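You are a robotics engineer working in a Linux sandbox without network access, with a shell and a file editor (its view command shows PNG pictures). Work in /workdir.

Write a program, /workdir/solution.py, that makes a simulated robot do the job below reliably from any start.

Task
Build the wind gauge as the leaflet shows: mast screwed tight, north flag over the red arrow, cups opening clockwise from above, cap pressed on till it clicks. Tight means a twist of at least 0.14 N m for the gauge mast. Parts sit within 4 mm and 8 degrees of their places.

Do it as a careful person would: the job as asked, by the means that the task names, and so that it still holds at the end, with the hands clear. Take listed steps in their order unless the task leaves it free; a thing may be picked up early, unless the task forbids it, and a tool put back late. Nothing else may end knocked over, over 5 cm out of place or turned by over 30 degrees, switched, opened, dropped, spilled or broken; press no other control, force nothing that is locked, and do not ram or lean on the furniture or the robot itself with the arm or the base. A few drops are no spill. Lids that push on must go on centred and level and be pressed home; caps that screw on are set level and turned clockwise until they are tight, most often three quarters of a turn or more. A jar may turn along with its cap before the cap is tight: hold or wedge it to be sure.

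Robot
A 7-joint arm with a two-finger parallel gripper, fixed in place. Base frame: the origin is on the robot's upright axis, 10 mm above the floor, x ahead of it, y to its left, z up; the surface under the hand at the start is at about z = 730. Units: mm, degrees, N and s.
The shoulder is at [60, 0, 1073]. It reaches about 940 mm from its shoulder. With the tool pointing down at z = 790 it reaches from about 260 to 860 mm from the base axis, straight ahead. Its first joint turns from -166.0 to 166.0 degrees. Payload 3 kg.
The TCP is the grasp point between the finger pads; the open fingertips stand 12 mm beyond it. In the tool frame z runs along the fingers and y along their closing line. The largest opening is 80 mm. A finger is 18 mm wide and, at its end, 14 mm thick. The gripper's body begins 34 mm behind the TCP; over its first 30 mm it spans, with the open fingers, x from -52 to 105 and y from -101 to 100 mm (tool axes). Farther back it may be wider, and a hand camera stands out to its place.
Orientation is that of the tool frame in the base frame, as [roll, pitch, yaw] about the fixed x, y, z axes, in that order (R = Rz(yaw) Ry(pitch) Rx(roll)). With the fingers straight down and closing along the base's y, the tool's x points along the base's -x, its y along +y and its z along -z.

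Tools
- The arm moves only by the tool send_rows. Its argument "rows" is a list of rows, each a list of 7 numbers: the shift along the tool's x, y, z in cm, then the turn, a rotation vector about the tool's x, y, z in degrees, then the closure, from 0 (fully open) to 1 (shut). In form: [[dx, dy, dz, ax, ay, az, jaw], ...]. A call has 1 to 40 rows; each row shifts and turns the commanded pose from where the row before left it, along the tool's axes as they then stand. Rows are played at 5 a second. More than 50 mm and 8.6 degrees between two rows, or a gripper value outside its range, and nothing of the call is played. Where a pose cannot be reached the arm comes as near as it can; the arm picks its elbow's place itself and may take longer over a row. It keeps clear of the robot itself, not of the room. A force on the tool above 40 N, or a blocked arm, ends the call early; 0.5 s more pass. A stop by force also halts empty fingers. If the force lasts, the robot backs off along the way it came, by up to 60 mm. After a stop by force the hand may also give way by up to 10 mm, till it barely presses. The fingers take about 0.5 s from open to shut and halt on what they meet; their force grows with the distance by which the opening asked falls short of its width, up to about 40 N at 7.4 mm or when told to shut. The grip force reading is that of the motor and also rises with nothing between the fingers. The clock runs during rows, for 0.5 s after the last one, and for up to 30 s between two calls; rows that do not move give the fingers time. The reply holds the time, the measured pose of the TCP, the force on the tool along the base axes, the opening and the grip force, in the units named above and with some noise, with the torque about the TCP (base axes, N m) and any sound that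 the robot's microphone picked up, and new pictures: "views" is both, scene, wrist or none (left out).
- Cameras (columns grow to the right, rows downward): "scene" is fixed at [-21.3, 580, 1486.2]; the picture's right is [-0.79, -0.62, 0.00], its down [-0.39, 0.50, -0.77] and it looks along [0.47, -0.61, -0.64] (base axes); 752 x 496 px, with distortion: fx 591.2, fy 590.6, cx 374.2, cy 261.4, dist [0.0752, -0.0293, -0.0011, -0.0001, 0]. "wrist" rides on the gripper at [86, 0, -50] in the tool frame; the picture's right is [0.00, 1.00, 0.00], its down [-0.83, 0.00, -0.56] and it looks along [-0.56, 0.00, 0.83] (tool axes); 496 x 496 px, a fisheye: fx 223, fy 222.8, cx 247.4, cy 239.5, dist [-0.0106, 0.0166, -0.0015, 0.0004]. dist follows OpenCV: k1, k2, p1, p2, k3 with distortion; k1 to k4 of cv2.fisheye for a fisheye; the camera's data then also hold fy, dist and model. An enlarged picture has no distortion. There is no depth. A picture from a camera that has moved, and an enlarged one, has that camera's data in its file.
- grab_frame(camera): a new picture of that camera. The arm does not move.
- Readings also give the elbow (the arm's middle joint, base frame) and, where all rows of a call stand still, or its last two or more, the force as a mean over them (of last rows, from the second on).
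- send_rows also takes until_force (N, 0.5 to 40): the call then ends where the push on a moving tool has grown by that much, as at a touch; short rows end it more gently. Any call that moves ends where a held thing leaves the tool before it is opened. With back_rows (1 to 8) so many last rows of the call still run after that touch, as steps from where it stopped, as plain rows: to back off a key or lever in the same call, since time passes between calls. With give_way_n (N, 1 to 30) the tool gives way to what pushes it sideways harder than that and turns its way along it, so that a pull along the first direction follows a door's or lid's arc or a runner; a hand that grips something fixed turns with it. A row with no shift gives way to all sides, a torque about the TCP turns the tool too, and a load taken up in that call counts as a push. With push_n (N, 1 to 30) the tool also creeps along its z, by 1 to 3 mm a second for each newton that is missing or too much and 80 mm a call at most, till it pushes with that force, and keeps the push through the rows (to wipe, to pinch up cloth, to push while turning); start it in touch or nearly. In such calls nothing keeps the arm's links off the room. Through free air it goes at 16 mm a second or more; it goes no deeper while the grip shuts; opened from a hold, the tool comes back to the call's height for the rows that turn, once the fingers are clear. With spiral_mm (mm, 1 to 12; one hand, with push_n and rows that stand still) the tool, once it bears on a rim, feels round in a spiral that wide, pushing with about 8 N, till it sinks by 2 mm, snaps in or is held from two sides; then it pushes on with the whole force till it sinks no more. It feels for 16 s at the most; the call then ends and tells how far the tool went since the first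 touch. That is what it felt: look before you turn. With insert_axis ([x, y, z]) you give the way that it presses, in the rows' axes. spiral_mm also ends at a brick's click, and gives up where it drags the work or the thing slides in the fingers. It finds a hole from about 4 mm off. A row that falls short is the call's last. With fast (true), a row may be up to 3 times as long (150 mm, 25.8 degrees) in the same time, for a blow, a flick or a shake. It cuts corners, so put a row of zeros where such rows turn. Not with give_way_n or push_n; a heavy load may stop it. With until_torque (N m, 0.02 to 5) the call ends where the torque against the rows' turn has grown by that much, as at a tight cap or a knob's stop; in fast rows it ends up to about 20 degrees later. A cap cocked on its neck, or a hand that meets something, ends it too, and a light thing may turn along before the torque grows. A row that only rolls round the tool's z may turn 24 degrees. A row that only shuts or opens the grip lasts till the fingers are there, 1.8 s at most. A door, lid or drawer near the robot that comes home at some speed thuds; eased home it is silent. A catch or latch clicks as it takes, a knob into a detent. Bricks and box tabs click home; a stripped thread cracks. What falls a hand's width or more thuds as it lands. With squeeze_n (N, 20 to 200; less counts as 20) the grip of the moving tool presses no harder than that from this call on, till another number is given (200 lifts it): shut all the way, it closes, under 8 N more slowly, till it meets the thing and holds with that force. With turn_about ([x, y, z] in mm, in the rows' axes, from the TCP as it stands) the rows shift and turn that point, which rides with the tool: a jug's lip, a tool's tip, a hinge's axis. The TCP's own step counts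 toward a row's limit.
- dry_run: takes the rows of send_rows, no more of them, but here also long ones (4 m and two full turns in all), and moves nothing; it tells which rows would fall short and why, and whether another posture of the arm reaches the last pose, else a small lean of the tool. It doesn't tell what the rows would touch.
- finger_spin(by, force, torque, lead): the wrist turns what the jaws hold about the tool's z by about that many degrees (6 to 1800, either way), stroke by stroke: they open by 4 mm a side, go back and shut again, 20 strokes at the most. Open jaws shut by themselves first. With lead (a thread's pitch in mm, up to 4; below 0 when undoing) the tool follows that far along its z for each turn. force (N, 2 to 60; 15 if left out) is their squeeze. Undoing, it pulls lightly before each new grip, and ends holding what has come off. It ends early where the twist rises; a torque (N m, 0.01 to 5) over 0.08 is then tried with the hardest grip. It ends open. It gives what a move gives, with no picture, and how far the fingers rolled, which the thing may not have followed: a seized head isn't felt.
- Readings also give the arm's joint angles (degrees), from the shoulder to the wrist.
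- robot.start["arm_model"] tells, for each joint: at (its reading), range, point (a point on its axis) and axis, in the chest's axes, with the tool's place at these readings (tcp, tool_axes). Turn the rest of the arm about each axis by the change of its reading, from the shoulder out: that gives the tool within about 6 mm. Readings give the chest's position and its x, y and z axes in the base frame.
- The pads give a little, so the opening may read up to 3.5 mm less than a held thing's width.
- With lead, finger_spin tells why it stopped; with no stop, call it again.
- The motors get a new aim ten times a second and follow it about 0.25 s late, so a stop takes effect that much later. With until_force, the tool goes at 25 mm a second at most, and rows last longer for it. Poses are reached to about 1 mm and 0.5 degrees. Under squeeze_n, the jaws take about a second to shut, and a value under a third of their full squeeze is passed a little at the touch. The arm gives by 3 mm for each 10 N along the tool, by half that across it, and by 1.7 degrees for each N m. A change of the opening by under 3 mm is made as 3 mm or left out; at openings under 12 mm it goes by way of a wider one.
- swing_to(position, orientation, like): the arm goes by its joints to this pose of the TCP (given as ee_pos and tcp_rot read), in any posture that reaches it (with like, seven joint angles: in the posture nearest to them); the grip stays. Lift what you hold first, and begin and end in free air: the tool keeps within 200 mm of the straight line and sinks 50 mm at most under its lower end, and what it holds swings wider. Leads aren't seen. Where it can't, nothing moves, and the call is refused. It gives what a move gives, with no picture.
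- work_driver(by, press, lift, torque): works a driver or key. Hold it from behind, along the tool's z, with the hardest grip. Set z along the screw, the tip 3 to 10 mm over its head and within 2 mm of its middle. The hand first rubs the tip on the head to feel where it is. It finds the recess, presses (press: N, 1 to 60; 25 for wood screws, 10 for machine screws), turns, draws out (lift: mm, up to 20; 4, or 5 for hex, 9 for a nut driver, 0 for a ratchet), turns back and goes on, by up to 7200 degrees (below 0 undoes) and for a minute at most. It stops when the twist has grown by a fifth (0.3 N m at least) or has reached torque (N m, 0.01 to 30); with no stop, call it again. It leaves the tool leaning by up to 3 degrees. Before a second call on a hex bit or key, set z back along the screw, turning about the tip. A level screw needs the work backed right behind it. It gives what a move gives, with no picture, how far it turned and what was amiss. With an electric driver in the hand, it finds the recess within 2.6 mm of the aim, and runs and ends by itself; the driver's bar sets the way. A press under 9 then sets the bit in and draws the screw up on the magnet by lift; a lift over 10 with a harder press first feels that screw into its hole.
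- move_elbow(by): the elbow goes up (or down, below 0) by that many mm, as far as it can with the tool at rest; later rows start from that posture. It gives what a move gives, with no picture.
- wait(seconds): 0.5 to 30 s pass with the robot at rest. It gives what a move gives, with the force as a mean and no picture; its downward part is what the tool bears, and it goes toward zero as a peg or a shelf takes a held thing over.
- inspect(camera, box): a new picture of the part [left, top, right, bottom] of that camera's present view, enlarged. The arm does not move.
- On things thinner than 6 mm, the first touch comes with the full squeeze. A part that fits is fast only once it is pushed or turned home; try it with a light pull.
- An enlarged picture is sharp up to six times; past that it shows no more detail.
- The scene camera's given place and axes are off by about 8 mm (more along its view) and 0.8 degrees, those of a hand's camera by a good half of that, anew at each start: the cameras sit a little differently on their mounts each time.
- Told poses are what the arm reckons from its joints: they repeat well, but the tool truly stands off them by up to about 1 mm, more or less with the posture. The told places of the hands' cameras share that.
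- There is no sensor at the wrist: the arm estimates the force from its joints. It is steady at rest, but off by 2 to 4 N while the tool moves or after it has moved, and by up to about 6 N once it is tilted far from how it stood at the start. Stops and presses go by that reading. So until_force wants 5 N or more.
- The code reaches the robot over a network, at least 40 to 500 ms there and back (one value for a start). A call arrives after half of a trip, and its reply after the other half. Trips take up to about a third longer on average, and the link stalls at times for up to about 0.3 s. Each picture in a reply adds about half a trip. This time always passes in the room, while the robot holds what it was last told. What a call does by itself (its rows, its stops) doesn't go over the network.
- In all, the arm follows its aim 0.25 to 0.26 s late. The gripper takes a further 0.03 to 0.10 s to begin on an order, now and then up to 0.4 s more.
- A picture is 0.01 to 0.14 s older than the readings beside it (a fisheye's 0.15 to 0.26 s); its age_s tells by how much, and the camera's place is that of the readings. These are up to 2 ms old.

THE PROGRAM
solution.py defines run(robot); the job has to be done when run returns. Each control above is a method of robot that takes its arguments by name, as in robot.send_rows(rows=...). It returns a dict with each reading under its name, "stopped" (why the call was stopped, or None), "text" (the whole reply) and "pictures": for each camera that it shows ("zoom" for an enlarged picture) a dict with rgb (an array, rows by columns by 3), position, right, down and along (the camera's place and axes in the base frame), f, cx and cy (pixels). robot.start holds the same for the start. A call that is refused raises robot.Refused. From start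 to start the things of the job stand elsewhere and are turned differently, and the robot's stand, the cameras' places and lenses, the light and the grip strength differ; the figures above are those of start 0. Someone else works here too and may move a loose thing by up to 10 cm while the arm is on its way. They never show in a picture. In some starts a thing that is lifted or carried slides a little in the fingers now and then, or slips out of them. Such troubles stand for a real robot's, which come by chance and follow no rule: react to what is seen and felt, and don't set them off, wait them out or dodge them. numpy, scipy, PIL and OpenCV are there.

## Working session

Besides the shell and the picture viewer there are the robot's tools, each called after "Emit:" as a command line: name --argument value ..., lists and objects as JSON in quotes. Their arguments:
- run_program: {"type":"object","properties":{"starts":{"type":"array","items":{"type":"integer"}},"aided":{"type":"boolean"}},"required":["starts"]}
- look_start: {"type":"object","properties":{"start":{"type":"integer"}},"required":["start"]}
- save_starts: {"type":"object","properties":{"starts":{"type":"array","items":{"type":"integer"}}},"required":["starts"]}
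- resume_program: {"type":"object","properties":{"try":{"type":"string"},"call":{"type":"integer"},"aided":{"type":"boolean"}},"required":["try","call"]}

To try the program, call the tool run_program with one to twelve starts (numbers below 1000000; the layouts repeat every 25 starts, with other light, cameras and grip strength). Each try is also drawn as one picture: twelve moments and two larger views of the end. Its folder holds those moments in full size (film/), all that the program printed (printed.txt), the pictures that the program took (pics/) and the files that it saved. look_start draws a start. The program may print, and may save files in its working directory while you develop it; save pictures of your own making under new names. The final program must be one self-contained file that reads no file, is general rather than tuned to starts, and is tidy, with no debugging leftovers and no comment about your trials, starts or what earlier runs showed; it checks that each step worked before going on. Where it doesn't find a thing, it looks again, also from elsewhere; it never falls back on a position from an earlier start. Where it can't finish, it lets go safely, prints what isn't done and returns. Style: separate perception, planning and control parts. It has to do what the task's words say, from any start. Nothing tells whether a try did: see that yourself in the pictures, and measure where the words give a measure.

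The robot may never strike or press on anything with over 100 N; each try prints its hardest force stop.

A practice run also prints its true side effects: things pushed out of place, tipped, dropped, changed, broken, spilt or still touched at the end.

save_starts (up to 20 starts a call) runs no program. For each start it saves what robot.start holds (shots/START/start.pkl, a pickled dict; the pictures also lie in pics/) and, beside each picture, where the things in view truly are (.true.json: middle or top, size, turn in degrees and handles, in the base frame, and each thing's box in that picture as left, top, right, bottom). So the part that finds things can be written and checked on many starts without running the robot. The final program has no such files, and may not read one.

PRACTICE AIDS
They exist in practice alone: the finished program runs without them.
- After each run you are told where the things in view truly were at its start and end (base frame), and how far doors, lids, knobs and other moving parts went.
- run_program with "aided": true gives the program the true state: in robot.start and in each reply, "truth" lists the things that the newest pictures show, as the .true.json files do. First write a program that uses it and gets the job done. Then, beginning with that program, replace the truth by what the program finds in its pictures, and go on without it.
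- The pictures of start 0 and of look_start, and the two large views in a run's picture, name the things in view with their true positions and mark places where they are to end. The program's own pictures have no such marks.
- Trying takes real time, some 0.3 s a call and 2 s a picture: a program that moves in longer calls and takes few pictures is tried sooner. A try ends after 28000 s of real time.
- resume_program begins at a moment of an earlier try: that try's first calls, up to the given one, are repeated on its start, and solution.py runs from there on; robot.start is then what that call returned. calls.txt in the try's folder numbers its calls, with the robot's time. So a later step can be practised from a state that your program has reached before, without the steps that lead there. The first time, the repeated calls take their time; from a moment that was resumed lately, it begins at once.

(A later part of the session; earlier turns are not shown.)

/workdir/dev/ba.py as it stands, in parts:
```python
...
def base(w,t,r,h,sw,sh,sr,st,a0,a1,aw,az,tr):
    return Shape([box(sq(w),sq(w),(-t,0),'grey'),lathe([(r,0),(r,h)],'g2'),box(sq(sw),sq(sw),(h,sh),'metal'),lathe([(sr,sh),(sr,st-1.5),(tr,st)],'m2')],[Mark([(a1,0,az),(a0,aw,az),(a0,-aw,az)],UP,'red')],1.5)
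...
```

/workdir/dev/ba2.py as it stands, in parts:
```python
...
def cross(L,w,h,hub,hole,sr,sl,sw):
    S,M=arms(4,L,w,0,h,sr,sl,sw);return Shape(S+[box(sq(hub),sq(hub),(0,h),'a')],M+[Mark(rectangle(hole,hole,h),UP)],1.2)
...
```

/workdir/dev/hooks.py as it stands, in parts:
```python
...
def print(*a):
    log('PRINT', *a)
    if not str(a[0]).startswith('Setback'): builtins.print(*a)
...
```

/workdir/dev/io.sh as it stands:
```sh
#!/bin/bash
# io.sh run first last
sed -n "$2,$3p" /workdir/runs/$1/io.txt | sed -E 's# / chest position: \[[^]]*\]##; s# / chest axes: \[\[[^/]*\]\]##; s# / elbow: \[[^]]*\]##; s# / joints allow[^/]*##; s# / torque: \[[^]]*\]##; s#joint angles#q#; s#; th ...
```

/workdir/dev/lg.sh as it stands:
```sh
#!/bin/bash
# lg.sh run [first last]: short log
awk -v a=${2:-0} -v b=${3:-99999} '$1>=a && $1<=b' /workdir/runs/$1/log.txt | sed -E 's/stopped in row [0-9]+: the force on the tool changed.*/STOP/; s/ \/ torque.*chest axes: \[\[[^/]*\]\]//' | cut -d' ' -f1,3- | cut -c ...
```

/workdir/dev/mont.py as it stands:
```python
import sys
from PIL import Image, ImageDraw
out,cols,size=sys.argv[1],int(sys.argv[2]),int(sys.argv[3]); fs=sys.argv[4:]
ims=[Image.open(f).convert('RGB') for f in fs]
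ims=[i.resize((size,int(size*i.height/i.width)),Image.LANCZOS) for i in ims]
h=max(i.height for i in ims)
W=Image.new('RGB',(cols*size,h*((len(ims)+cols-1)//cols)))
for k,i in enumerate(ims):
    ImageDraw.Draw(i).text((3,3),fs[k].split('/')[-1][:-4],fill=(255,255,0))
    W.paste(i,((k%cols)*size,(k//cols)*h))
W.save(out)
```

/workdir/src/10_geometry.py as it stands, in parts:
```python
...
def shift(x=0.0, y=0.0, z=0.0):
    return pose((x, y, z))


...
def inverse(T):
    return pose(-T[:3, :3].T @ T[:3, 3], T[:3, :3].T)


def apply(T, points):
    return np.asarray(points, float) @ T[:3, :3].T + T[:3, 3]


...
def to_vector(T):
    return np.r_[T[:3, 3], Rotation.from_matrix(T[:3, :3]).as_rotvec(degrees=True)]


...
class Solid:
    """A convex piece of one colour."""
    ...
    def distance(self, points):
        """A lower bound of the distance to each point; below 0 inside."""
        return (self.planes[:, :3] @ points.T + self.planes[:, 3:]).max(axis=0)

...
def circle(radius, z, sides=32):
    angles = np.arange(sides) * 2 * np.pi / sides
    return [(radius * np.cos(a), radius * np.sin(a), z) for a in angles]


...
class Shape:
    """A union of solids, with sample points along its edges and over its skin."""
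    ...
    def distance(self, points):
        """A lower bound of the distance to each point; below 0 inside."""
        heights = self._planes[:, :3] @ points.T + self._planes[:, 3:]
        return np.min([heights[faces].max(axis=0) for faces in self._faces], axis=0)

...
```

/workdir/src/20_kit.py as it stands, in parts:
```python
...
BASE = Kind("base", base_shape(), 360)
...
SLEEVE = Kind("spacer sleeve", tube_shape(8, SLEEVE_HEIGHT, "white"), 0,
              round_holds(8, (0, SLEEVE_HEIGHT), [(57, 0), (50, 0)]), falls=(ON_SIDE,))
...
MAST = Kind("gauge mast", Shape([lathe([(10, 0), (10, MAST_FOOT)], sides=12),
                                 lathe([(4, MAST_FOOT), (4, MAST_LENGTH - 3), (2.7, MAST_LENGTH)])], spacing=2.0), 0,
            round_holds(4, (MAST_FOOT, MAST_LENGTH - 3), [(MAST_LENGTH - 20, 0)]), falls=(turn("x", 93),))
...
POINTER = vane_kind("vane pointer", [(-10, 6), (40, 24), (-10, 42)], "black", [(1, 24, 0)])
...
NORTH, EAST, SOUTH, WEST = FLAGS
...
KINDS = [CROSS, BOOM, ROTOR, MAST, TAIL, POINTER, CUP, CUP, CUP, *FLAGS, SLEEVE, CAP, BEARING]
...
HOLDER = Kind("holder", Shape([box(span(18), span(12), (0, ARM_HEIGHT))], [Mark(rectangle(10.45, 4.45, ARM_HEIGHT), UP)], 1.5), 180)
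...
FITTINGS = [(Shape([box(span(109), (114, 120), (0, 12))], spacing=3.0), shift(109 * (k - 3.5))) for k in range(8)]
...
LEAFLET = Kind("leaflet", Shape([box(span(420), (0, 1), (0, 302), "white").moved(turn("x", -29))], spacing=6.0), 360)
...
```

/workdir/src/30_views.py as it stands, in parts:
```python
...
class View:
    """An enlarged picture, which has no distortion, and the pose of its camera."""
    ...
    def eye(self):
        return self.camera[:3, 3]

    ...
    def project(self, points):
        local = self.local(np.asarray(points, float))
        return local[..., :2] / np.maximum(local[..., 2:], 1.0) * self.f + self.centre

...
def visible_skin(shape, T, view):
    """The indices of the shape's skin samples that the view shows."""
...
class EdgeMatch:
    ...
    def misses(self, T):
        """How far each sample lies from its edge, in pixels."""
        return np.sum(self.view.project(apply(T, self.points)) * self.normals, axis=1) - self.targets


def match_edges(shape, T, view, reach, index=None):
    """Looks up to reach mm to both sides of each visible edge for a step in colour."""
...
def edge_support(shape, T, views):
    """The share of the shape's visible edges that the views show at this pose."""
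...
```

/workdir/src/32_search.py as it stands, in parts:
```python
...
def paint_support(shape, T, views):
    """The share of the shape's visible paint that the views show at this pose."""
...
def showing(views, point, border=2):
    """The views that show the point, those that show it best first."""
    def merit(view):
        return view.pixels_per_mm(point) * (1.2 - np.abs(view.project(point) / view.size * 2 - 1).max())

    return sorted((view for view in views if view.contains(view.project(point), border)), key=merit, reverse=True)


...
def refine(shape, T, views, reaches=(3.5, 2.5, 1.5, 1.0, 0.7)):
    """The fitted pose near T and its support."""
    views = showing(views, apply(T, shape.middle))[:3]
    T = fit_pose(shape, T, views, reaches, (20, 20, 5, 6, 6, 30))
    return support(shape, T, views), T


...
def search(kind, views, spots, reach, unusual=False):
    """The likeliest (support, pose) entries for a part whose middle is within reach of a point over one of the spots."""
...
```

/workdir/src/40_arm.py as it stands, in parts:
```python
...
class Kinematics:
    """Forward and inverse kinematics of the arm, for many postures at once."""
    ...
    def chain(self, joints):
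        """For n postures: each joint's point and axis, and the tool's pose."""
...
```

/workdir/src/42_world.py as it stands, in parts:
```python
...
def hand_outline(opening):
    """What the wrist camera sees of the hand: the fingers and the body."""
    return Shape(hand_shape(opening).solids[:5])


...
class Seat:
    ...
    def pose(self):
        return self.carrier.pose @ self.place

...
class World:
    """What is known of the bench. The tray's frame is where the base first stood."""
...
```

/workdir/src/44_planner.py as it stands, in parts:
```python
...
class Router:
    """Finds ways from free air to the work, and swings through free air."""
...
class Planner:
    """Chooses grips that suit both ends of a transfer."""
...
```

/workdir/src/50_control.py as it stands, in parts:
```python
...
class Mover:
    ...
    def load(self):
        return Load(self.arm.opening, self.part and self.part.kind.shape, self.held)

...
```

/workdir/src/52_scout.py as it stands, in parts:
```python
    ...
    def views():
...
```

View /workdir/pics/a.png

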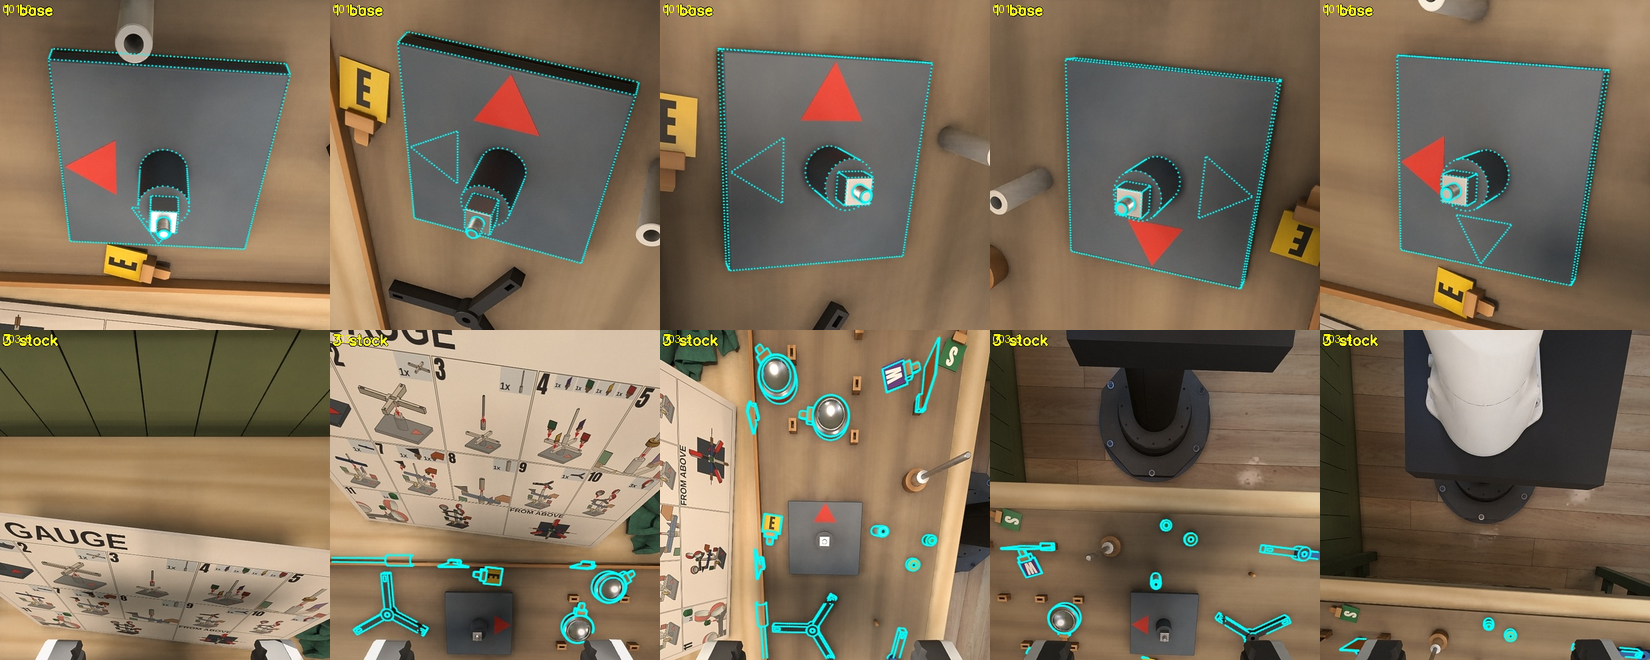

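```bash
cd /workdir && cat > /tmp/a.py <<'EOF'
exec(open('/workdir/dev/lib.py').read())
import re
def ring(r,y): return [(x,y,z) for x,z,_ in circle(r,0,16)]
FORE=Shape([Solid(circle(55,-265,16)+circle(55,-210,16)+ring(50,40)+ring(48,110)+ring(35,130))])
WR=Shape([Solid(ring(48,-44)+ring(48,45)+[(x+88,y,z) for zz in (-82,51) for x,y,z in circle(44,zz,16)])])
for s in (1,3,8,11):
    ws=sorted(glob.glob(f'runs/018_start{s}/ov/w*.pkl'))
    for l in open(f'runs/018_start{s}/io.txt'):
        if 'leant' not in l: continue
        n=int(l.split()[0]);w=pickle.load(open([f for f in ws if int(f[-8:-4])<=n][-1],'rb'))
        K=Kinematics.__new__(Kinematics);K.__dict__.update(w['kin'])
        q=eval(re.search(r'joint angles: (\[.*?\])',l)[1]);p,a,t=(x[0] for x in K.chain(q))
        F=pose(p[5],np.c_[np.cross(a[5],a[4]),a[5],a[4]]);G=pose(p[5],np.c_[-np.cross(a[5],a[6]),-a[5],a[6]])
        pts=np.concatenate([apply(T,k.shape.cloud) for k,(T,m) in zip(KINDS,w['parts']) if T is not None])
        f=apply(inverse(F),pts);d=FORE.distance(f);g=apply(inverse(G),pts);e=WR.distance(g)
        print(s,n,l.split()[1][:5],re.search(r'the (\w+ ?\w*) leant.*?(\d+) N',l).groups(),'blocked' in l,'%.0f'%d.min(),f[d.argmin()].round(),'%.0f'%e.min(),apply(inverse(G),p[6]).round())
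EOF
python3 /tmp/a.py | awk 'NR%2==1' | head -40; dev/lg.sh 018_start11 1050 1135 | grep -v stock
```

```text
1 1014 send_ ('forearm', '46') True -3 [ 32. 111.  31.] 31 [ 88.   0. 107.]
1 1044 swing ('forearm', '46') True -6 [ 42. 107.  -2.] 55 [ 88.   0. 107.]
1 1060 swing ('forearm', '28') True -5 [ 43. 108.   2.] 52 [ 88.   0. 107.]
1 1077 send_ ('forearm', '43') True -7 [-24. 109.  31.] 23 [ 88.   0. 107.]
1 1096 send_ ('forearm', '37') False -8 [-24. 107.  30.] 26 [ 88.   0. 107.]
1 1099 send_ ('forearm', '46') True -8 [-24. 108.  31.] 27 [ 88.   0. 107.]
1 1117 send_ ('forearm', '40') True -4 [ 24. 126.  22.] 21 [ 88.   0. 107.]
1 1135 send_ ('forearm', '44') True -4 [-25. 111.  33.] 22 [ 88.   0. 107.]
1 1151 swing ('forearm', '47') True -1 [ 47. 109.  -1.] 63 [ 88.   0. 107.]
1 1168 send_ ('forearm', '47') True -3 [ 34. 109.  28.] 38 [ 88.   0. 107.]
1 1184 swing ('forearm', '21') False -8 [ -5. 122.   5.] 51 [ 88.   0. 107.]
1 1186 wait ('forearm', '29') False -34 [-12.  96.   6.] 27 [ 88.   0. 107.]
1 1189 send_ ('forearm', '12') False 3 [ 13. 133.   2.] 62 [ 88.   0. 107.]
3 488 swing ('forearm', '6') False 126 [155. 118.  80.] 135 [ 88.  -0. 107.]
3 496 swing ('forearm', '7') False 123 [147.  88.  87.] 128 [ 88.  -0. 107.]
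3 504 send_ ('forearm', '32') True -23 [-17. 105.  15.] 18 [ 88.  -0. 107.]
3 506 swing ('forearm', '7') False 126 [155. 116.  80.] 135 [ 88.  -0. 107.]
3 515 swing ('forearm', '11') False 127 [156. 116.  78.] 135 [ 88.  -0. 107.]
3 530 swing ('forearm', '9') False -28 [-16. 102.  11.] 56 [ 88.  -0. 107.]
3 532 wait ('forearm', '10') False -26 [-14. 104.  14.] 20 [ 88.  -0. 107.]
3 535 send_ ('forearm', '10') False -22 [-20. 108.  11.] 63 [ 88.  -0. 107.]
3 543 swing ('forearm', '39') True -2 [ 43. 106.  12.] 57 [ 88.  -0. 107.]
3 551 swing ('forearm', '45') True -7 [ 14. 115.  33.] 71 [ 88.  -0. 107.]
3 559 swing ('forearm', '43') True -2 [ 34. 108.  31.] 56 [ 88.  -0. 107.]
3 567 swing ('forearm', '9') False -29 [-14. 101.  11.] 55 [ 88.  -0. 107.]
3 569 wait ('forearm', '10') False -28 [-14. 102.  13.] 20 [ 88.  -0. 107.]
3 572 send_ ('forearm', '9') False -28 [-17. 102.   9.] 56 [ 88.  -0. 107.]
3 581 swing ('forearm', '43') True -2 [ 24. 106.  39.] 57 [ 88.  -0. 107.]
3 589 swing ('forearm', '44') True -1 [ 35. 107.  30.] 55 [ 88.  -0. 107.]
8 458 send_ ('forearm', '5') False 30 [75. 56. 22.] 31 [ 88.   0. 107.]
8 1211 send_ ('wrist', '22') False 68 [  5. -35.  44.] -10 [ 88.   0. 107.]
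11 1113 send_ ('forearm', '13') False -26 [ 25.  74. -70.] 17 [ 88.  -0. 107.]
11 1115 send_ ('forearm', '6') False 25 [ 17. 137. -89.] 77 [ 88.  -0. 107.]
11 1132 send_ ('forearm', '9') False -9 [ 40.  90. -49.] 42 [ 88.  -0. 107.]
11 1151 send_ ('forearm', '42') True -9 [ 39.  79. -88.] 39 [ 88.  -0. 107.]
11 1167 send_ ('forearm', '45') True -8 [-29. 104. -66.] 44 [ 88.  -0. 107.]
11 1186 send_ ('forearm', '13') False -10 [ 40.  75. -94.] 45 [ 88.  -0. 107.]
11 1205 send_ ('forearm', '45') True -8 [-30. 101. -69.] 41 [ 88.  -0. 107.]
11 1224 send_ ('forearm', '24') False -8 [ 40.  79. -88.] 41 [ 88.  -0. 107.]
11 1226 send_ ('forearm', '5') False -4 [  5. 118. -58.] 70 [ 88.  -0. 107.]
1050 #158 hover wind cup 0.73 [-0.3 0 -0 0 0 0]
1053 shut 56.40 58.00 [-1.9 -0 1.2 0.1 -0.3 0.2]
1056 #159 held wind cup 0.76 [-13 0 9.7 0 -8.5 0] 55.20
1063 #160 held wind cup 0.72 [-0.1 -0.1 0 -0.1 0.8 0.4] 55.20
1063 #161 carrier three-armed rotor 0.43 [0.4 0.2 0 -0.1 0 1.6]
1066 align [0.2 -0.4 2.8] 0.11 [0.2 -1.4 0.2]
1067 enter [0.8 0.6 -5.6] [0 0.2 3.3] None
1068 down [1.2 0.9 6.2] [0.3 0.2 8.7] None
1069 down [1.9 0.8 5.1] [0.2 0 13.7] None
1070 down [1.3 0.7 4.4] [-0.1 -0.1 14.2] None
1071 home [0.6 -0.2 -8.1] [-0.6 0.1 0.7] None
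1072 SOUND ['heard: thud']
1080 #162 measure three-armed rotor 0.65 [-0.1 -0.4 -0 0.4 -1.2 28.2]
1086 #163 measure wind cup 0.09 [3.6 0.6 1.1 -0.5 -1 0.8]
1092 #164 examine wind cup 0.33
1101 #166 examine wind cup 0.73
1101 PLAN wind cup -> three-armed rotor h9 c2.1 +45>-58 tcp[1.5 -4.3 39.5]
1107 #167 measure three-armed rotor 0.78 [0.2 0.4 0.8 0.9 0.3 -0]
1112 #168 hover wind cup 0.65 [0.3 0.1 -0.4 -0 -0.5 0]
1114 PRINT Setback: the fingers met something above the wind cup.
1122 #169 examine wind cup 0.70
1122 PLAN wind cup -> three-armed rotor h8 c2.7 +60>-40 tcp[1.3 -11.8 40.3]
1128 #170 measure three-armed rotor 0.67 [-0.3 -0.7 -0.6 -3 -0.6 -30.1]
1131 PRINT Setback: the hand met something on its way in.
```

```bash
cd /workdir && dev/lg.sh 018_start8 0 37 | cut -c1-70; dev/lg.sh 018_start8 440 470;  dev/lg.sh 018_start8 780 850 | grep -E 'sleeve|#'; python3 dev/mont.py pics/a.png 2 700 runs/018_start8/ov/{003_2,003_3}.jpg
```

```text
19 #1 base [-2 1.4 3.4 -0.3 -0.4 -0.4]
22 #2 leaflet
37 stock compass cross 0.81 [165 715 748 0 0 64]
37 stock vane boom 0.80 [67 621 747 0 0 136]
37 stock three-armed rotor 0.73 [328 592 748 0 0 45]
37 stock gauge mast 0.83 [403 277 750 -0 0 -47]
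37 stock vane tail 0.72 [484 203 763 1 2 -45]
37 stock vane pointer 0.72 [569 118 762 0 0 -46]
37 stock wind cup 0.74 [696 49 751 -64 76 -76]
37 stock wind cup 0.72 [594 344 758 85 -34 -34]
37 stock wind cup 0.70 [727 150 758 5 -125 -125]
37 stock north flag 0.79 [679 220 756 5 -136 -114]
37 stock east flag 0.62 [545 496 761 -2 -1 87]
37 stock south flag 0.79 [606 289 756 93 43 36]
37 stock west flag 0.55 [702 110 752 -3 2 48]
37 stock spacer sleeve 0.43 [622 587 754 85 35 35]
37 stock mast cap 0.88 [243 441 748 -0 0 -3]
37 stock brass bearing 0.83 [306 347 748 0 -0 0]
37 #3 stock
445 #67 examine east flag 0.79
445 PLAN east flag -> compass cross h1 c0.5 +0>+0 tcp[0 0 33]
451 #68 measure compass cross 0.91 [-0.4 0.1 0.3 -0 -0 -0]
456 #69 hover east flag 0.77 [-0.6 0.2 -0 -0 0 -0.1]
457 PRINT Setback: the fingers met something above the east flag.
464 #70 examine east flag 0.81
464 PLAN east flag -> compass cross h0 c2.4 -35>-35 tcp[0 -1.7 32.5]
470 #71 measure compass cross 0.90 [0.5 0.1 -0.5 -0 -0.1 0]
782 #124 measure vane tail 0.90 [0.5 -0.2 0.1 0.2 3.6 -0]
788 #125 examine spacer sleeve 0.26
791 stock spacer sleeve 0.53 [647 716 755 84 39 39]
791 #126 stock
797 #127 examine spacer sleeve 0.30
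812 stock spacer sleeve 0.75 [436 541 748 85 35 35]
812 #128 stock
818 #129 examine spacer sleeve 0.12
833 stock spacer sleeve 0.47 [382 874 762 86 33 33]
833 #130 stock
839 #131 examine spacer sleeve 0.30
839 PRINT Setback: the spacer sleeve is nowhere to be seen.
```

View /workdir/pics/a.png

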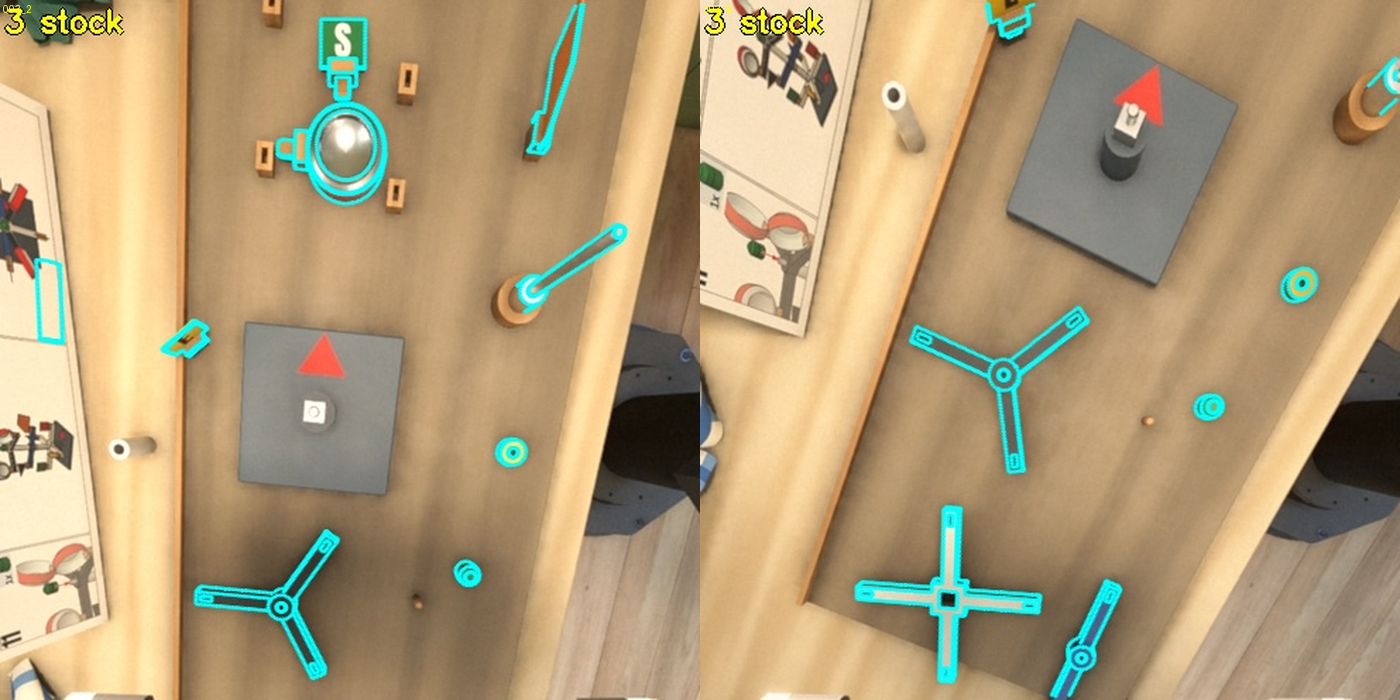

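```bash
cd /workdir && ls runs/018_start8/ runs/018_start8/pics | head -30; ls runs/018_start8/pics | wc -l; du -sh runs; df -h . | tail -1; ls dev; cat dev/surveytest.py 2>/dev/null
```

```text
runs/018_start8/:
calls.txt
film
film.png
io.txt
log.txt
ov
pics
printed.txt
solution.py

runs/018_start8/pics:
000_scene.json
000_scene.png
000_wrist.json
000_wrist.png
001_zoom.json
001_zoom.png
005_zoom.json
005_zoom.png
008_zoom.json
008_zoom.png
012_zoom.json
012_zoom.png
016_zoom.json
016_zoom.png
019_zoom.json
019_zoom.png
023_zoom.json
023_zoom.png
662
1.4G	runs
/dev/vda        252G  2.9G   79G   4% /
ba.py
ba2.py
ba3.py
base0.py
basetray.py
build.sh
collect.py
hooks.py
io.sh
lay.py
lg.sh
lib.py
mont.py
pk.py
plantest.py
tri.py
truth.pkl
x_lean.py
x_pos.py
x_screw.py
```

```bash
cd /workdir && cat >> dev/lib.py <<'EOF'
def _shape(i):
    if isinstance(i,tuple): return hand_outline(i[1])
    if isinstance(i,int): return FITTINGS[i][0]
    return [k for k in KINDS+[BASE,LEAFLET,HOLDER] if k.name==i][0].shape
def shot(run,n,blockers=True):
    """views and items of overlay n of a run"""
    d=pickle.load(open(f'/workdir/runs/{run}/ov/{n:03d}.pkl','rb'));views=[]
    for v in d['views']:
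        T=v['told'];pic=dict(rgb=cv2.imread(f'/workdir/runs/{run}/pics/{v["call"]:03d}_zoom.png')[...,::-1].copy(),f=v['f'],cx=v['centre'][0],cy=v['centre'][1],position=T[:3,3],right=T[:3,0],down=T[:3,1],along=T[:3,2])
        w=View(pic,v['camera']);w.blockers=[(_shape(i),P) for i,P in v['blockers'][:None if blockers else 1]];views.append(w)
    return views,[(_shape(i),P) for i,P in d['items']]
def world_at(run,n):
    w=pickle.load(open([f for f in sorted(glob.glob(f'/workdir/runs/{run}/ov/w*.pkl')) if int(f[-8:-4])<=max(n,45)][-1],'rb'))
    K=Kinematics.__new__(Kinematics);K.__dict__.update(w['kin']);W=World(w['tray']);W.base.pose=w['base'];W.leaflet=w['leaflet']
    for p,(T,m) in zip(W.parts,w['parts']): p.pose,p.mounted=T,m
    R=Router(K,W);P=Planner(R);P.shunned=w['shunned'];return W,K,R,P
EOF
cat > /tmp/a.py <<'EOF'
exec(open('/workdir/dev/lib.py').read())
V,_=shot('018_start8',3);T=shift(514,591,740)
vs=showing(V,T[:3,3]);sc,T2=refine(SLEEVE.shape,T,V);print(sc,to_vector(T2),edge_support(SLEEVE.shape,T2,vs),paint_support(SLEEVE.shape,T2,vs))
for v in vs:
    i=visible_skin(SLEEVE.shape,T2,v);x,y=v.project(apply(T2,SLEEVE.shape.skin[i])).round().astype(int).T
    hsv=cv2.cvtColor(v.rgb.astype('f')/255,cv2.COLOR_RGB2HSV);print(np.percentile(hsv[y,x],[10,50,90],axis=0).T.ravel(),np.median(hsv.reshape(-1,3),0))
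for run in sorted(glob.glob('runs/018*')):
    run=run[5:];V,items=shot(run,3,False)
    for sh,T in items:
        if sh is SLEEVE.shape:
          for v in showing(V,T[:3,3])[:2]:
            i=visible_skin(sh,T,v);x,y=v.project(apply(T,sh.skin[i])).round().astype(int).T
            hsv=cv2.cvtColor(v.rgb.astype('f')/255,cv2.COLOR_RGB2HSV);print(run,np.percentile(hsv[y,x],[10,50,90],axis=0).T.ravel(),np.median(hsv.reshape(-1,3),0),edge_support(sh,T,[v]))
EOF
python3 /tmp/a.py
```

```text
[ WARN:0@0.374] global loadsave.cpp:275 findDecoder imread_('/workdir/runs/018_start8/pics/025_zoom.png'): can't open/read file: check file path/integrity
Traceback (most recent call last):
  File "/tmp/a.py", line 2, in <module>
    V,_=shot('018_start8',3);T=shift(514,591,740)
        ~~~~^^^^^^^^^^^^^^^^
  File "<string>", line 63, in shot
TypeError: 'NoneType' object is not subscriptable
```

```bash
cd /workdir && ls runs/018_start8/pics | grep png | sed -n '3,22p' | tr '\n' ' '; head -12 runs/018_start8/calls.txt | cut -c1-100; grep inspect runs/018_start8/io.txt | cut -d' ' -f1 | head -20 | tr '\n' ' '; grep -c inspect runs/018_start8/io.txt; ls runs/018_start8/pics | grep -c zoom.png
```

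```text
001_zoom.png 005_zoom.png 008_zoom.png 012_zoom.png 016_zoom.png 019_zoom.png 023_zoom.png 027_zoom.png 030_zoom.png 034_zoom.png 037_zoom.png 041_zoom.png 045_zoom.png 049_zoom.png 053_zoom.png 057_zoom.png 060_zoom.png 067_zoom.png 074_zoom.png 081_zoom.png 1 0.1 s inspect
2 3.8 s swing_to
3 5.0 s wait
4 5.2 s inspect
5 7.9 s swing_to
6 9.1 s wait
7 9.3 s inspect
8 13.5 s swing_to
9 14.7 s wait
10 14.8 s inspect
11 17.7 s swing_to
12 18.9 s wait
1 4 7 10 13 16 19 22 25 28 31 34 37 40 43 46 49 54 60 65 329
329
```

```bash
cd /workdir && python3 - <<'EOF'
s=open('dev/lib.py').read()
s=s.replace('''cv2.imread(f'/workdir/runs/{run}/pics/{v["call"]:03d}_zoom.png')''','cv2.imread(_pics(run)[v["call"]])')
s+='''@functools.lru_cache(None)
def _pics(run):
    calls=[int(l.split()[0]) for l in open(f'/workdir/runs/{run}/io.txt') if l.split()[1]=='inspect']
    files=sorted(glob.glob(f'/workdir/runs/{run}/pics/*_zoom.png'),key=lambda f:int(os.path.basename(f).split('_')[0]))
    return dict(zip(calls[::-1],files[::-1]))
'''
open('dev/lib.py','w').write(s)
EOF
python3 /tmp/a.py
```

```text
0.39502404502839605 [515.   591.3  739.1    0.2   -0.38   3.09] 0.7722402112698373 0.18097783625125885
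[33.33 34.69 37.78  0.14  0.34  0.41  0.59  0.76  0.98] [33.91  0.39  0.7 ]
[33.33 34.69 49.23  0.1   0.35  0.42  0.58  0.74  1.  ] [33.66  0.4   0.71]
[33.13 34.48 35.64  0.41  0.44  0.49  0.47  0.55  0.6 ] [33.56  0.43  0.54]
018_start0 [28.24 37.5  60.    0.02  0.08  0.15  0.34  0.48  0.91] [34.74  0.27  0.55] 0.5189210552425026
018_start0 [24.   36.   60.    0.02  0.04  0.09  0.11  0.59  0.66] [34.5   0.28  0.52] 0.8242823598306045
018_start1 [25.26 28.75 33.04  0.16  0.25  0.3   0.41  0.55  0.95] [30.    0.39  0.59] 0.7902138749048812
018_start1 [25.88 30.   32.52  0.17  0.25  0.33  0.34  0.49  0.71] [30.    0.4   0.59] 0.7565461341439607
018_start11 [33.21 36.92 41.63  0.13  0.15  0.23  0.18  0.65  0.74] [34.58  0.39  0.57] 0.6665909927682337
018_start11 [31.11 35.81 48.    0.11  0.2   0.31  0.35  0.47  0.97] [34.81  0.37  0.63] 0.6082315239907663
018_start3 [36.92 38.08 38.82  0.23  0.23  0.24  0.85  0.86  0.87] [35.41  0.4   0.57] 0.49044065742106757
018_start3 [37.33 37.96 39.18  0.23  0.23  0.24  0.78  0.82  0.83] [35.12  0.42  0.47] 0.46139715475277254
018_start4 [31.76 57.14 60.    0.03  0.07  0.31  0.21  1.    1.  ] [30.86  0.38  0.61] 0.530036914038325
018_start4 [30.   34.29 36.67  0.1   0.12  0.3   0.12  0.58  0.66] [30.    0.37  0.42] 0.9021760559765536
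018_start8 [35.   38.36 40.68  0.23  0.24  0.27  0.92  1.    1.  ] [33.66  0.4   0.71] 0.5725523054028677
018_start8 [34.14 35.17 36.21  0.25  0.26  0.28  0.76  0.87  0.89] [33.56  0.43  0.54] 0.2837363299963396
```

```bash
cd /workdir && for s in 1 3 8 11; do dev/lg.sh 018_start$s | grep -E ' spin|MOUNTED gauge'; done | cut -c1-150; dev/io.sh 018_start1 165 168 | cut -c1-520
```

```text
164 spin : 600.0 / strokes: 5 [-2.1 1.9 -2]
166 spin : 600.0 / strokes: 4 [-0.5 1.6 -3.6]
168 spin : 449.0 / strokes: 8 [0.1 0.9 -6.6]
170 spin : 55.0 / strokes: 4 / stopped: the twist at the wrist rose to the torque asked for [0.7 1.9 -7.1]
172 spin : 90.0 / strokes: 2 [0.3 -0.1 -7]
174 spin : 344.0 / strokes: 10 / stopped: the twist at the wrist rose to the torque asked for [0.3 0.9 -6.9]
176 spin : 90.0 / strokes: 2 [-0.1 0.8 -6.7]
178 spin : 144.0 / strokes: 4 / stopped: the twist at the wrist rose to the torque asked for [1.1 2.3 -6.6]
200 spin : 135.0 / strokes: 5 / stopped: the twist at the wrist rose to the torque asked for [-0.8 -0.1 -0.9]
202 spin : 90.0 / strokes: 2 [-2.2 0.2 -0.9]
204 spin : 555.0 / strokes: 7 / stopped: the twist at the wrist rose to the torque asked for [2.3 -1.4 -2.6]
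206 spin : 90.0 / strokes: 4 [1 -0.6 -3.6]
208 spin : 65.0 / strokes: 3 / stopped: the twist at the wrist rose to the torque asked for [2.1 -0.6 -4.6]
210 spin : 22.0 / strokes: 2 / stopped: the twist at the wrist rose to the torque asked for [1.9 -0.9 -4.6]
225 MOUNTED gauge mast True [1.4 1.4 0.7]
141 spin : 600.0 / strokes: 4 [-0.2 0.3 -2.1]
143 spin : 600.0 / strokes: 5 [-0.5 0.6 -4.7]
145 spin : 254.0 / strokes: 4 / stopped: the twist at the wrist rose to the torque asked for [-0.5 0.5 -6]
147 spin : 1.0 / strokes: 2 / stopped: the twist at the wrist rose to the torque asked for [-0.3 -0.1 -6]
163 MOUNTED gauge mast True [1.5 -0.1 0.3]
139 spin : 600.0 / strokes: 5 [-0.5 1.5 -0.7]
141 spin : 600.0 / strokes: 5 [-0.4 1.7 -2.7]
143 spin : 213.0 / strokes: 3 / stopped: the twist at the wrist rose to the torque asked for [-0.3 1.6 -3.9]
145 spin : 2.0 / strokes: 2 / stopped: the twist at the wrist rose to the torque asked for [-0.3 1.2 -4.3]
160 MOUNTED gauge mast True [0.7 0.1 0.6]
139 spin : 600.0 / strokes: 4 [0.1 1.1 -1.7]
141 spin : 600.0 / strokes: 5 [-0.6 1.4 -4.9]
143 spin : 241.0 / strokes: 4 / stopped: the twist at the wrist rose to the torque asked for [-0.5 0.8 -5.7]
145 spin : 2.0 / strokes: 2 / stopped: the twist at the wrist rose to the torque asked for [-0.1 0.1 -5.7]
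160 MOUNTED gauge mast True [0.4 0.8 0.2]
165 send_rows {'rows': (1, '[-1.7 -2.3 0 0 0 0]'), 'until_force': 9} -> t: 291.1 / ee_pos: [482.8, 445.9, 968.9] / tcp_rot: [179.9, 0.4, -168.9] / force: [0.6, 0.2, 0.3] / opening: 14.7 / gripper_force: 0.1 / q: [40.5, 17.5, 6.5, 111.1, -2.7, 51.2, 37.2]
166 finger_spin {'by': 600, 'force': 60, 'lead': 1.25, 'torque': 0.16} -> t: 330.3 / ee_pos: [482.0, 446.7, 967.3] / tcp_rot: [180.0, 0.9, 130.7] / force: [1.2, 0.4, 0.8] / mean force: [1.16, 0.37, 0.74] / opening: 14.7 / gripper_force: 0.0 / q: [42.8, 17.8, 4.3, 110.8, -2.9, 51.6, 98.0] / fingers rolled: 600.0 / strokes: 4
167 send_rows {'rows': (1, '[-1.6 -0.6 0 0 0 0]'), 'until_force': 9} -> t: 331.1 / ee_pos: [482.9, 445.4, 967.2] / tcp_rot: [180.0, 0.9, 130.7] / force: [0.8, 0.1, 0.7] / opening: 14.7 / gripper_force: 0.1 / q: [42.7, 17.7, 4.3, 110.8, -2.8, 51.6, 97.9]
168 finger_spin {'by': 600, 'force': 60, 'lead': 1.25, 'torque': 0.16} -> t: 401.8 / ee_pos: [482.6, 446.0, 964.3] / tcp_rot: [179.9, 0.1, 179.9] / force: [0.5, 0.1, 0.2] / mean force: [0.2, -0.2, 0.21] / opening: 14.7 / gripper_force: 0.0 / q: [34.7, 18.3, 12.6, 111.0, -5.0, 51.1, 50.0] / fingers rolled: 449.0 / strokes: 8
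```

```bash
cd /workdir && for s in 1 3 8 11; do echo == $s; dev/lg.sh 018_start$s | grep -E 'MOUNTED' | cut -d' ' -f3- | tr '\n' ';'; echo;  dev/lg.sh 018_start$s | grep -E ' enter.*STOP|down.*STOP'; done; cat runs/018*/log.txt | grep -E ' (held|hover|carrier) ' | awk '{for(i=5;i<=NF;i++) if ($i ~ /^[01]\.[0-9][0-9]$/ && $i<0.5) {print; break}}' | cut -c1-100; cat runs/018*[1308]/log.txt | grep -c REFUSED
```

```text
== 1
compass cross True [0.6 0.6 0.4];gauge mast True [1.4 1.4 0.7];north flag True [0.2 -0.2 0.2];west flag True [0.5 0.5 0.3];east flag True [0.3 -0.1 0.1];south flag True [0.6 -0.2 0.3];brass bearing True [0.1 1 0.9];vane boom True [0.3 1.5 0.6];vane pointer True [0.2 -0.8 1.1];vane tail True [0.4 0.6 3.6];spacer sleeve True [0.2 1.3 0.1];three-armed rotor True [0.7 1.1 0.4];wind cup True [0.7 0.3 2.1];
== 3
compass cross True [0.3 0.1 0.6];gauge mast True [1.5 -0.1 0.3];north flag True [0.3 0.3 0.4];west flag True [0.4 0.2 0.4];
== 8
compass cross True [0.7 -0 0.3];gauge mast True [0.7 0.1 0.6];north flag True [0.4 -0.2 0.6];west flag True [0.8 0 0.2];east flag True [0.1 -0.2 0.3];south flag True [0.5 -0.2 0.2];brass bearing True [0.5 1.3 1.9];vane boom True [0.9 1.1 0.6];vane pointer True [0.8 1.2 0.6];vane tail True [0.5 0.1 3.6];
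194 enter [0.8 0.3 -0.2] [-0.5 -0.8 0.8] STOP
201 enter [0.2 -0.2 0] [-0.8 -0.7 1.2] STOP
== 11
compass cross True [0.7 0.6 0.2];gauge mast True [0.4 0.8 0.2];north flag True [0.3 0 1.3];west flag True [0.1 -0.3 0.5];east flag True [0.4 0.5 0.2];south flag True [0.3 -0.5 0.4];brass bearing True [0.3 0.9 2.4];vane boom True [0.8 1.4 0.2];vane pointer True [0.3 0.7 0.8];vane tail True [0.5 0.3 3.8];spacer sleeve True [0.7 0.6 0.1];three-armed rotor True [0.1 0.7 0.6];wind cup True [0.4 0.6 1.6];wind cup True [0.2 0.5 1];
800 enter [0.2 -0.3 -0.2] [1.4 0.4 1] STOP
302 801 #43 hover west flag 0.48 [-0.3 -1.2 0.1 0 0.1 0.9]
777 1669 #119 carrier gauge mast 0.00 [0 0 0 0 0 0]
1066 2335 #163 carrier three-armed rotor 0.26 [0 -0 0 0 0 0.3]
725 1958 #104 carrier gauge mast 0.00 [0 0 0 0 0 0]
929 2308 #136 carrier gauge mast 0.00 [0 0 0 0 0 0]
592 1152 #88 carrier gauge mast 0.00 [0 0 0 0 0 0]
1063 2004 #161 carrier three-armed rotor 0.43 [0.4 0.2 0 -0.1 0 1.6]
66 164 #8 held compass cross 0.45 [0.1 0.3 0.2 0.1 -0.2 -0] 11.40
412 862 #59 carrier compass cross 0.15 [0.1 -0 -0 0 0 0]
295 1325 #32 hover spacer sleeve 0.11 [-1 1.1 -0 -0 -0 -0]
2
```

```bash
cd /workdir && for s in 0 1 3 8 11; do echo == $s; grep -E 'opening: 7\.[0-9]' runs/018_start$s/io.txt | grep -oE 'opening: [0-9.]+ / gripper_force: [0-9.]+' | sed -n '2,3p' | tr '\n' ' '; grep -E 'opening: 1\.[0-9]' runs/018_start$s/io.txt | grep -oE 'opening: [0-9.]+ / gripper_force: [0-9.]+' | sed -n '2,2p'; done; dev/lg.sh 018_start1 150 232 | grep -v spin; grep finger_spin runs/018_start1/io.txt | sed -E "s/finger_spin.*'by': ([0-9]+).*-> (t: [0-9.]+).*(tcp_rot: [^/]*).*(torque: \[[^/]*).*(joint angles: [^/]*).*fingers rolled/\1 \2 \3 \4 \5/" | cut -c1-200; cat dev/x_screw.py | head -60
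```

```text
== 0
opening: 7.7 / gripper_force: 39.8 opening: 7.7 / gripper_force: 40.1 opening: 1.5 / gripper_force: 40.1
== 1
opening: 7.5 / gripper_force: 30.3 opening: 7.5 / gripper_force: 29.5 opening: 1.5 / gripper_force: 29.7
== 3
opening: 7.6 / gripper_force: 35.8 opening: 7.6 / gripper_force: 35.9 opening: 1.5 / gripper_force: 36.0
== 8
opening: 7.5 / gripper_force: 36.2 opening: 7.5 / gripper_force: 35.7 opening: 1.6 / gripper_force: 36.7
== 11
opening: 7.7 / gripper_force: 35.6 opening: 7.7 / gripper_force: 36.0 opening: 1.7 / gripper_force: 35.9
152 #21 measure base 0.68 [0.3 -0.1 -0.4 -0 0.2 0]
158 #22 measure gauge mast 0.75 [0.1 -0.6 1.2 0.5 0.3 0]
180 PRINT Setback: the mast doesn't get tight.
188 #23 measure base 0.76 [3.5 1 0.6 -0.2 -0.3 -1.5]
194 #24 measure gauge mast 0.68 [0.6 0.2 -4.5 -0.6 -0.2 0]
219 #25 measure base 0.54 [2.4 0.2 -0.4 0.8 -0.3 -3.5]
225 #26 measure gauge mast 0.70 [0.8 1.2 1.4 -0.7 0.2 -0]
225 MOUNTED gauge mast True [1.4 1.4 0.7]
231 #27 examine south flag 0.77
231 PLAN south flag -> park h0 c6.4 +0>+0 tcp[0 10.6 16.1]
164 600 t: 290.3 tcp_rot: [179.9, 0.4, -168.9]  torque: [-0.01, 0.18, -0.18]  joint angles: [40.6, 17.4, 6.6, 111.2, -2.7, 51.2, 37.5] : 600.0 / strokes: 5
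166 600 t: 330.3 tcp_rot: [180.0, 0.9, 130.7]  torque: [-0.03, 0.17, -0.09]  joint angles: [42.8, 17.8, 4.3, 110.8, -2.9, 51.6, 98.0] : 600.0 / strokes: 4
168 600 t: 401.8 tcp_rot: [179.9, 0.1, 179.9]  torque: [0.11, -0.06, -0.15]  joint angles: [34.7, 18.3, 12.6, 111.0, -5.0, 51.1, 50.0] : 449.0 / strokes: 8
170 600 t: 434.2 tcp_rot: [-179.9, 0.2, -66.5]  torque: [-0.03, 0.02, -0.07]  joint angles: [20.2, 20.3, 28.3, 110.7, -11.9, 51.7, -59.1] : 55.0 / strokes: 4 / stopped: the twist at the wrist rose to 
172 90 t: 444.0 tcp_rot: [179.9, 0.1, -156.1]  torque: [0.12, -0.02, -0.14]  joint angles: [31.4, 18.5, 16.1, 111.1, -6.4, 51.1, 26.8] : 90.0 / strokes: 2
174 600 t: 518.7 tcp_rot: [-179.9, 0.3, -11.0]  torque: [0.04, -0.02, -0.13]  joint angles: [48.3, 18.0, -1.9, 110.9, 1.1, 51.2, -123.2] : 344.0 / strokes: 10 / stopped: the twist at the wrist rose to
176 90 t: 528.5 tcp_rot: [179.6, 0.2, -100.9]  torque: [0.1, 0.02, -0.16]  joint angles: [38.6, 18.1, 8.4, 111.0, -2.8, 51.2, -30.8] : 90.0 / strokes: 2
178 600 t: 554.4 tcp_rot: [-179.9, 0.3, -70.6]  torque: [0.12, 0.09, 0.01]  joint angles: [30.9, 18.9, 16.7, 110.6, -6.5, 51.2, -58.6] : 144.0 / strokes: 4 / stopped: the twist at the wrist rose to th
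200 600 t: 620.4 tcp_rot: [-179.9, 0.2, -71.5]  torque: [0.12, 0.07, -0.09]  joint angles: [35.9, 17.7, 11.1, 110.7, -4.1, 51.8, -59.4] : 135.0 / strokes: 5 / stopped: the twist at the wrist rose to t
202 90 t: 629.9 tcp_rot: [180.0, 0.2, -161.4]  torque: [-0.05, 0.12, -0.03]  joint angles: [37.0, 17.6, 10.0, 110.9, -4.0, 51.7, 30.5] : 90.0 / strokes: 2
204 600 t: 694.2 tcp_rot: [-180.0, 0.2, -165.7]  torque: [0.19, 0.01, -0.2]  joint angles: [34.0, 18.2, 12.9, 110.6, -5.2, 51.6, 35.2] : 555.0 / strokes: 7 / stopped: the twist at the wrist rose to th
206 90 t: 726.5 tcp_rot: [179.9, 0.3, 163.7]  torque: [0.07, -0.03, -0.1]  joint angles: [37.3, 18.0, 9.6, 110.6, -4.0, 51.5, 65.1] : 90.0 / strokes: 4
208 600 t: 751.2 tcp_rot: [-180.0, 0.2, -110.7]  torque: [0.08, -0.02, -0.03]  joint angles: [26.3, 19.2, 21.2, 110.4, -8.7, 51.8, -17.5] : 65.0 / strokes: 3 / stopped: the twist at the wrist rose to 
210 90 t: 765.5 tcp_rot: [180.0, 0.2, -140.2]  torque: [-0.01, -0.03, -0.07]  joint angles: [29.9, 18.7, 17.4, 110.6, -7.1, 51.5, 11.0] : 22.0 / strokes: 2 / stopped: the twist at the wrist rose to th

def run(robot):
    robot = Logged(robot)
    arm = Arm(robot)
    def tr(tag):
        r = robot.send_rows(rows=[[0]*6+[arm.closure]]*3, views='wrist')
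        arm._read(r)
        log(tag, arm.tool[:3,3], arm.force, [(t['name'], t['centre'], t['yaw'], t.get('tilt')) for t in r['truth'] if 'gauge' in t['name'] or 'cross' in t['name']])
    tr('start')
    arm.set_opening(0)
    tr('shut')
    for k in range(6):
        arm.feel(shift(1.5, 0, 0) @ arm.tool, speed=5, force=25)
        tr('x')
    arm.set_opening(30)
    tr('open')
```

```bash
cd /workdir
cat > /tmp/a.py <<'EOF'
exec(open('/workdir/dev/lib.py').read())
import collections
from multiprocessing import Pool
def both(shape,T,views):
    A=[];B=[]
    for view in views:
        m=match_edges(shape,T,view,.7)
        if len(m.index)>=12:
            s=np.minimum(1.5*m.weights,1)*np.exp(-.5*(m.misses(T)/max(1,.35*m.scale))**2);n=m.normals
            A.append(s.mean());B.append(np.sqrt(np.linalg.det(n.T*s@n+2*s.mean()*np.eye(2))/np.linalg.det(n.T@n+2*np.eye(2))))
    return (np.mean(A),np.mean(B)) if A else (0,0)
def f(run):
    out=[]
    for p in sorted(glob.glob(f'runs/{run}/ov/[0-9]*.pkl'))[:150]:
        n=int(p[-7:-4]);name=pickle.load(open(p,'rb'))['name']
        if name=='stock' and n>3: continue
        V,items=shot(run,n,name!='stock')
        for sh,T in items:
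            out.append((name+(' '+[k.name for k in KINDS if k.shape is sh][0] if name=='stock' else ''),*both(sh,T,showing(V,apply(T,sh.middle))[:3] if name=='stock' else V)))
    return out
R=Pool(2).map(f,['018_start0','018_start11','018_start1','018_start3'],1)
D=collections.defaultdict(list)
for r in R:
    for n,a,b in r: D[n.replace('north ','').replace('east ','').replace('west ','').replace('south ','')].append((a,b))
for n in sorted(D):
    x=np.array(D[n]);x=x[x[:,0]>.4]
    if len(x) and (x[:,1]-x[:,0]).min()<-.04: print(n,len(x),x.min(0),(x[:,1]-x[:,0]).min().round(2))
for run,ns in (('018_start8',(3,126,128,130)),('018_start4',(3,))):
  for n in ns:
    V,items=shot(run,n,False)
    for sh,T in items:
        if sh is SLEEVE.shape or run[-1]=='4' and sh in (MAST.shape,POINTER.shape,NORTH.shape): print(run,n,np.array(both(sh,T,showing(V,apply(T,sh.middle))[:3])))
EOF
python3 /tmp/a.py
```

```text
carrier base 8 [0.52 0.48] -0.04
carrier compass cross 19 [0.68 0.49] -0.19
carrier gauge mast 9 [0.55 0.43] -0.15
carrier holder 4 [0.6  0.37] -0.23
carrier three-armed rotor 6 [0.77 0.74] -0.04
carrier vane boom 6 [0.6  0.23] -0.37
examine vane boom 3 [0.81 0.8 ] -0.04
examine vane pointer 3 [0.72 0.52] -0.2
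examine vane tail 3 [0.76 0.7 ] -0.07
held flag 57 [0.68 0.66] -0.09
held gauge mast 8 [0.73 0.69] -0.05
held vane pointer 6 [0.79 0.74] -0.1
held vane tail 6 [0.88 0.72] -0.16
held wind cup 15 [0.54 0.52] -0.04
hover flag 36 [0.49 0.51] -0.11
hover spacer sleeve 3 [0.74 0.68] -0.06
hover vane pointer 3 [0.76 0.62] -0.15
hover vane tail 3 [0.81 0.7 ] -0.19
measure flag 27 [0.75 0.73] -0.08
measure gauge mast 33 [0.67 0.58] -0.14
measure holder 10 [0.79 0.72] -0.07
measure spacer sleeve 3 [0.88 0.83] -0.06
measure vane boom 15 [0.83 0.74] -0.1
measure vane tail 3 [0.83 0.82] -0.04
stock compass cross 4 [0.47 0.42] -0.05
stock flag 16 [0.65 0.63] -0.05
stock vane boom 4 [0.84 0.81] -0.05
stock vane pointer 4 [0.66 0.61] -0.05
stock vane tail 4 [0.63 0.53] -0.1
018_start8 3 [0.43 0.39]
018_start8 126 [0.53 0.53]
018_start8 128 [0.43 0.42]
018_start8 130 [0.47 0.46]
018_start4 3 [0.43 0.11]
018_start4 3 [0.48 0.28]
018_start4 3 [0.47 0.31]
018_start4 3 [0.72 0.74]
```

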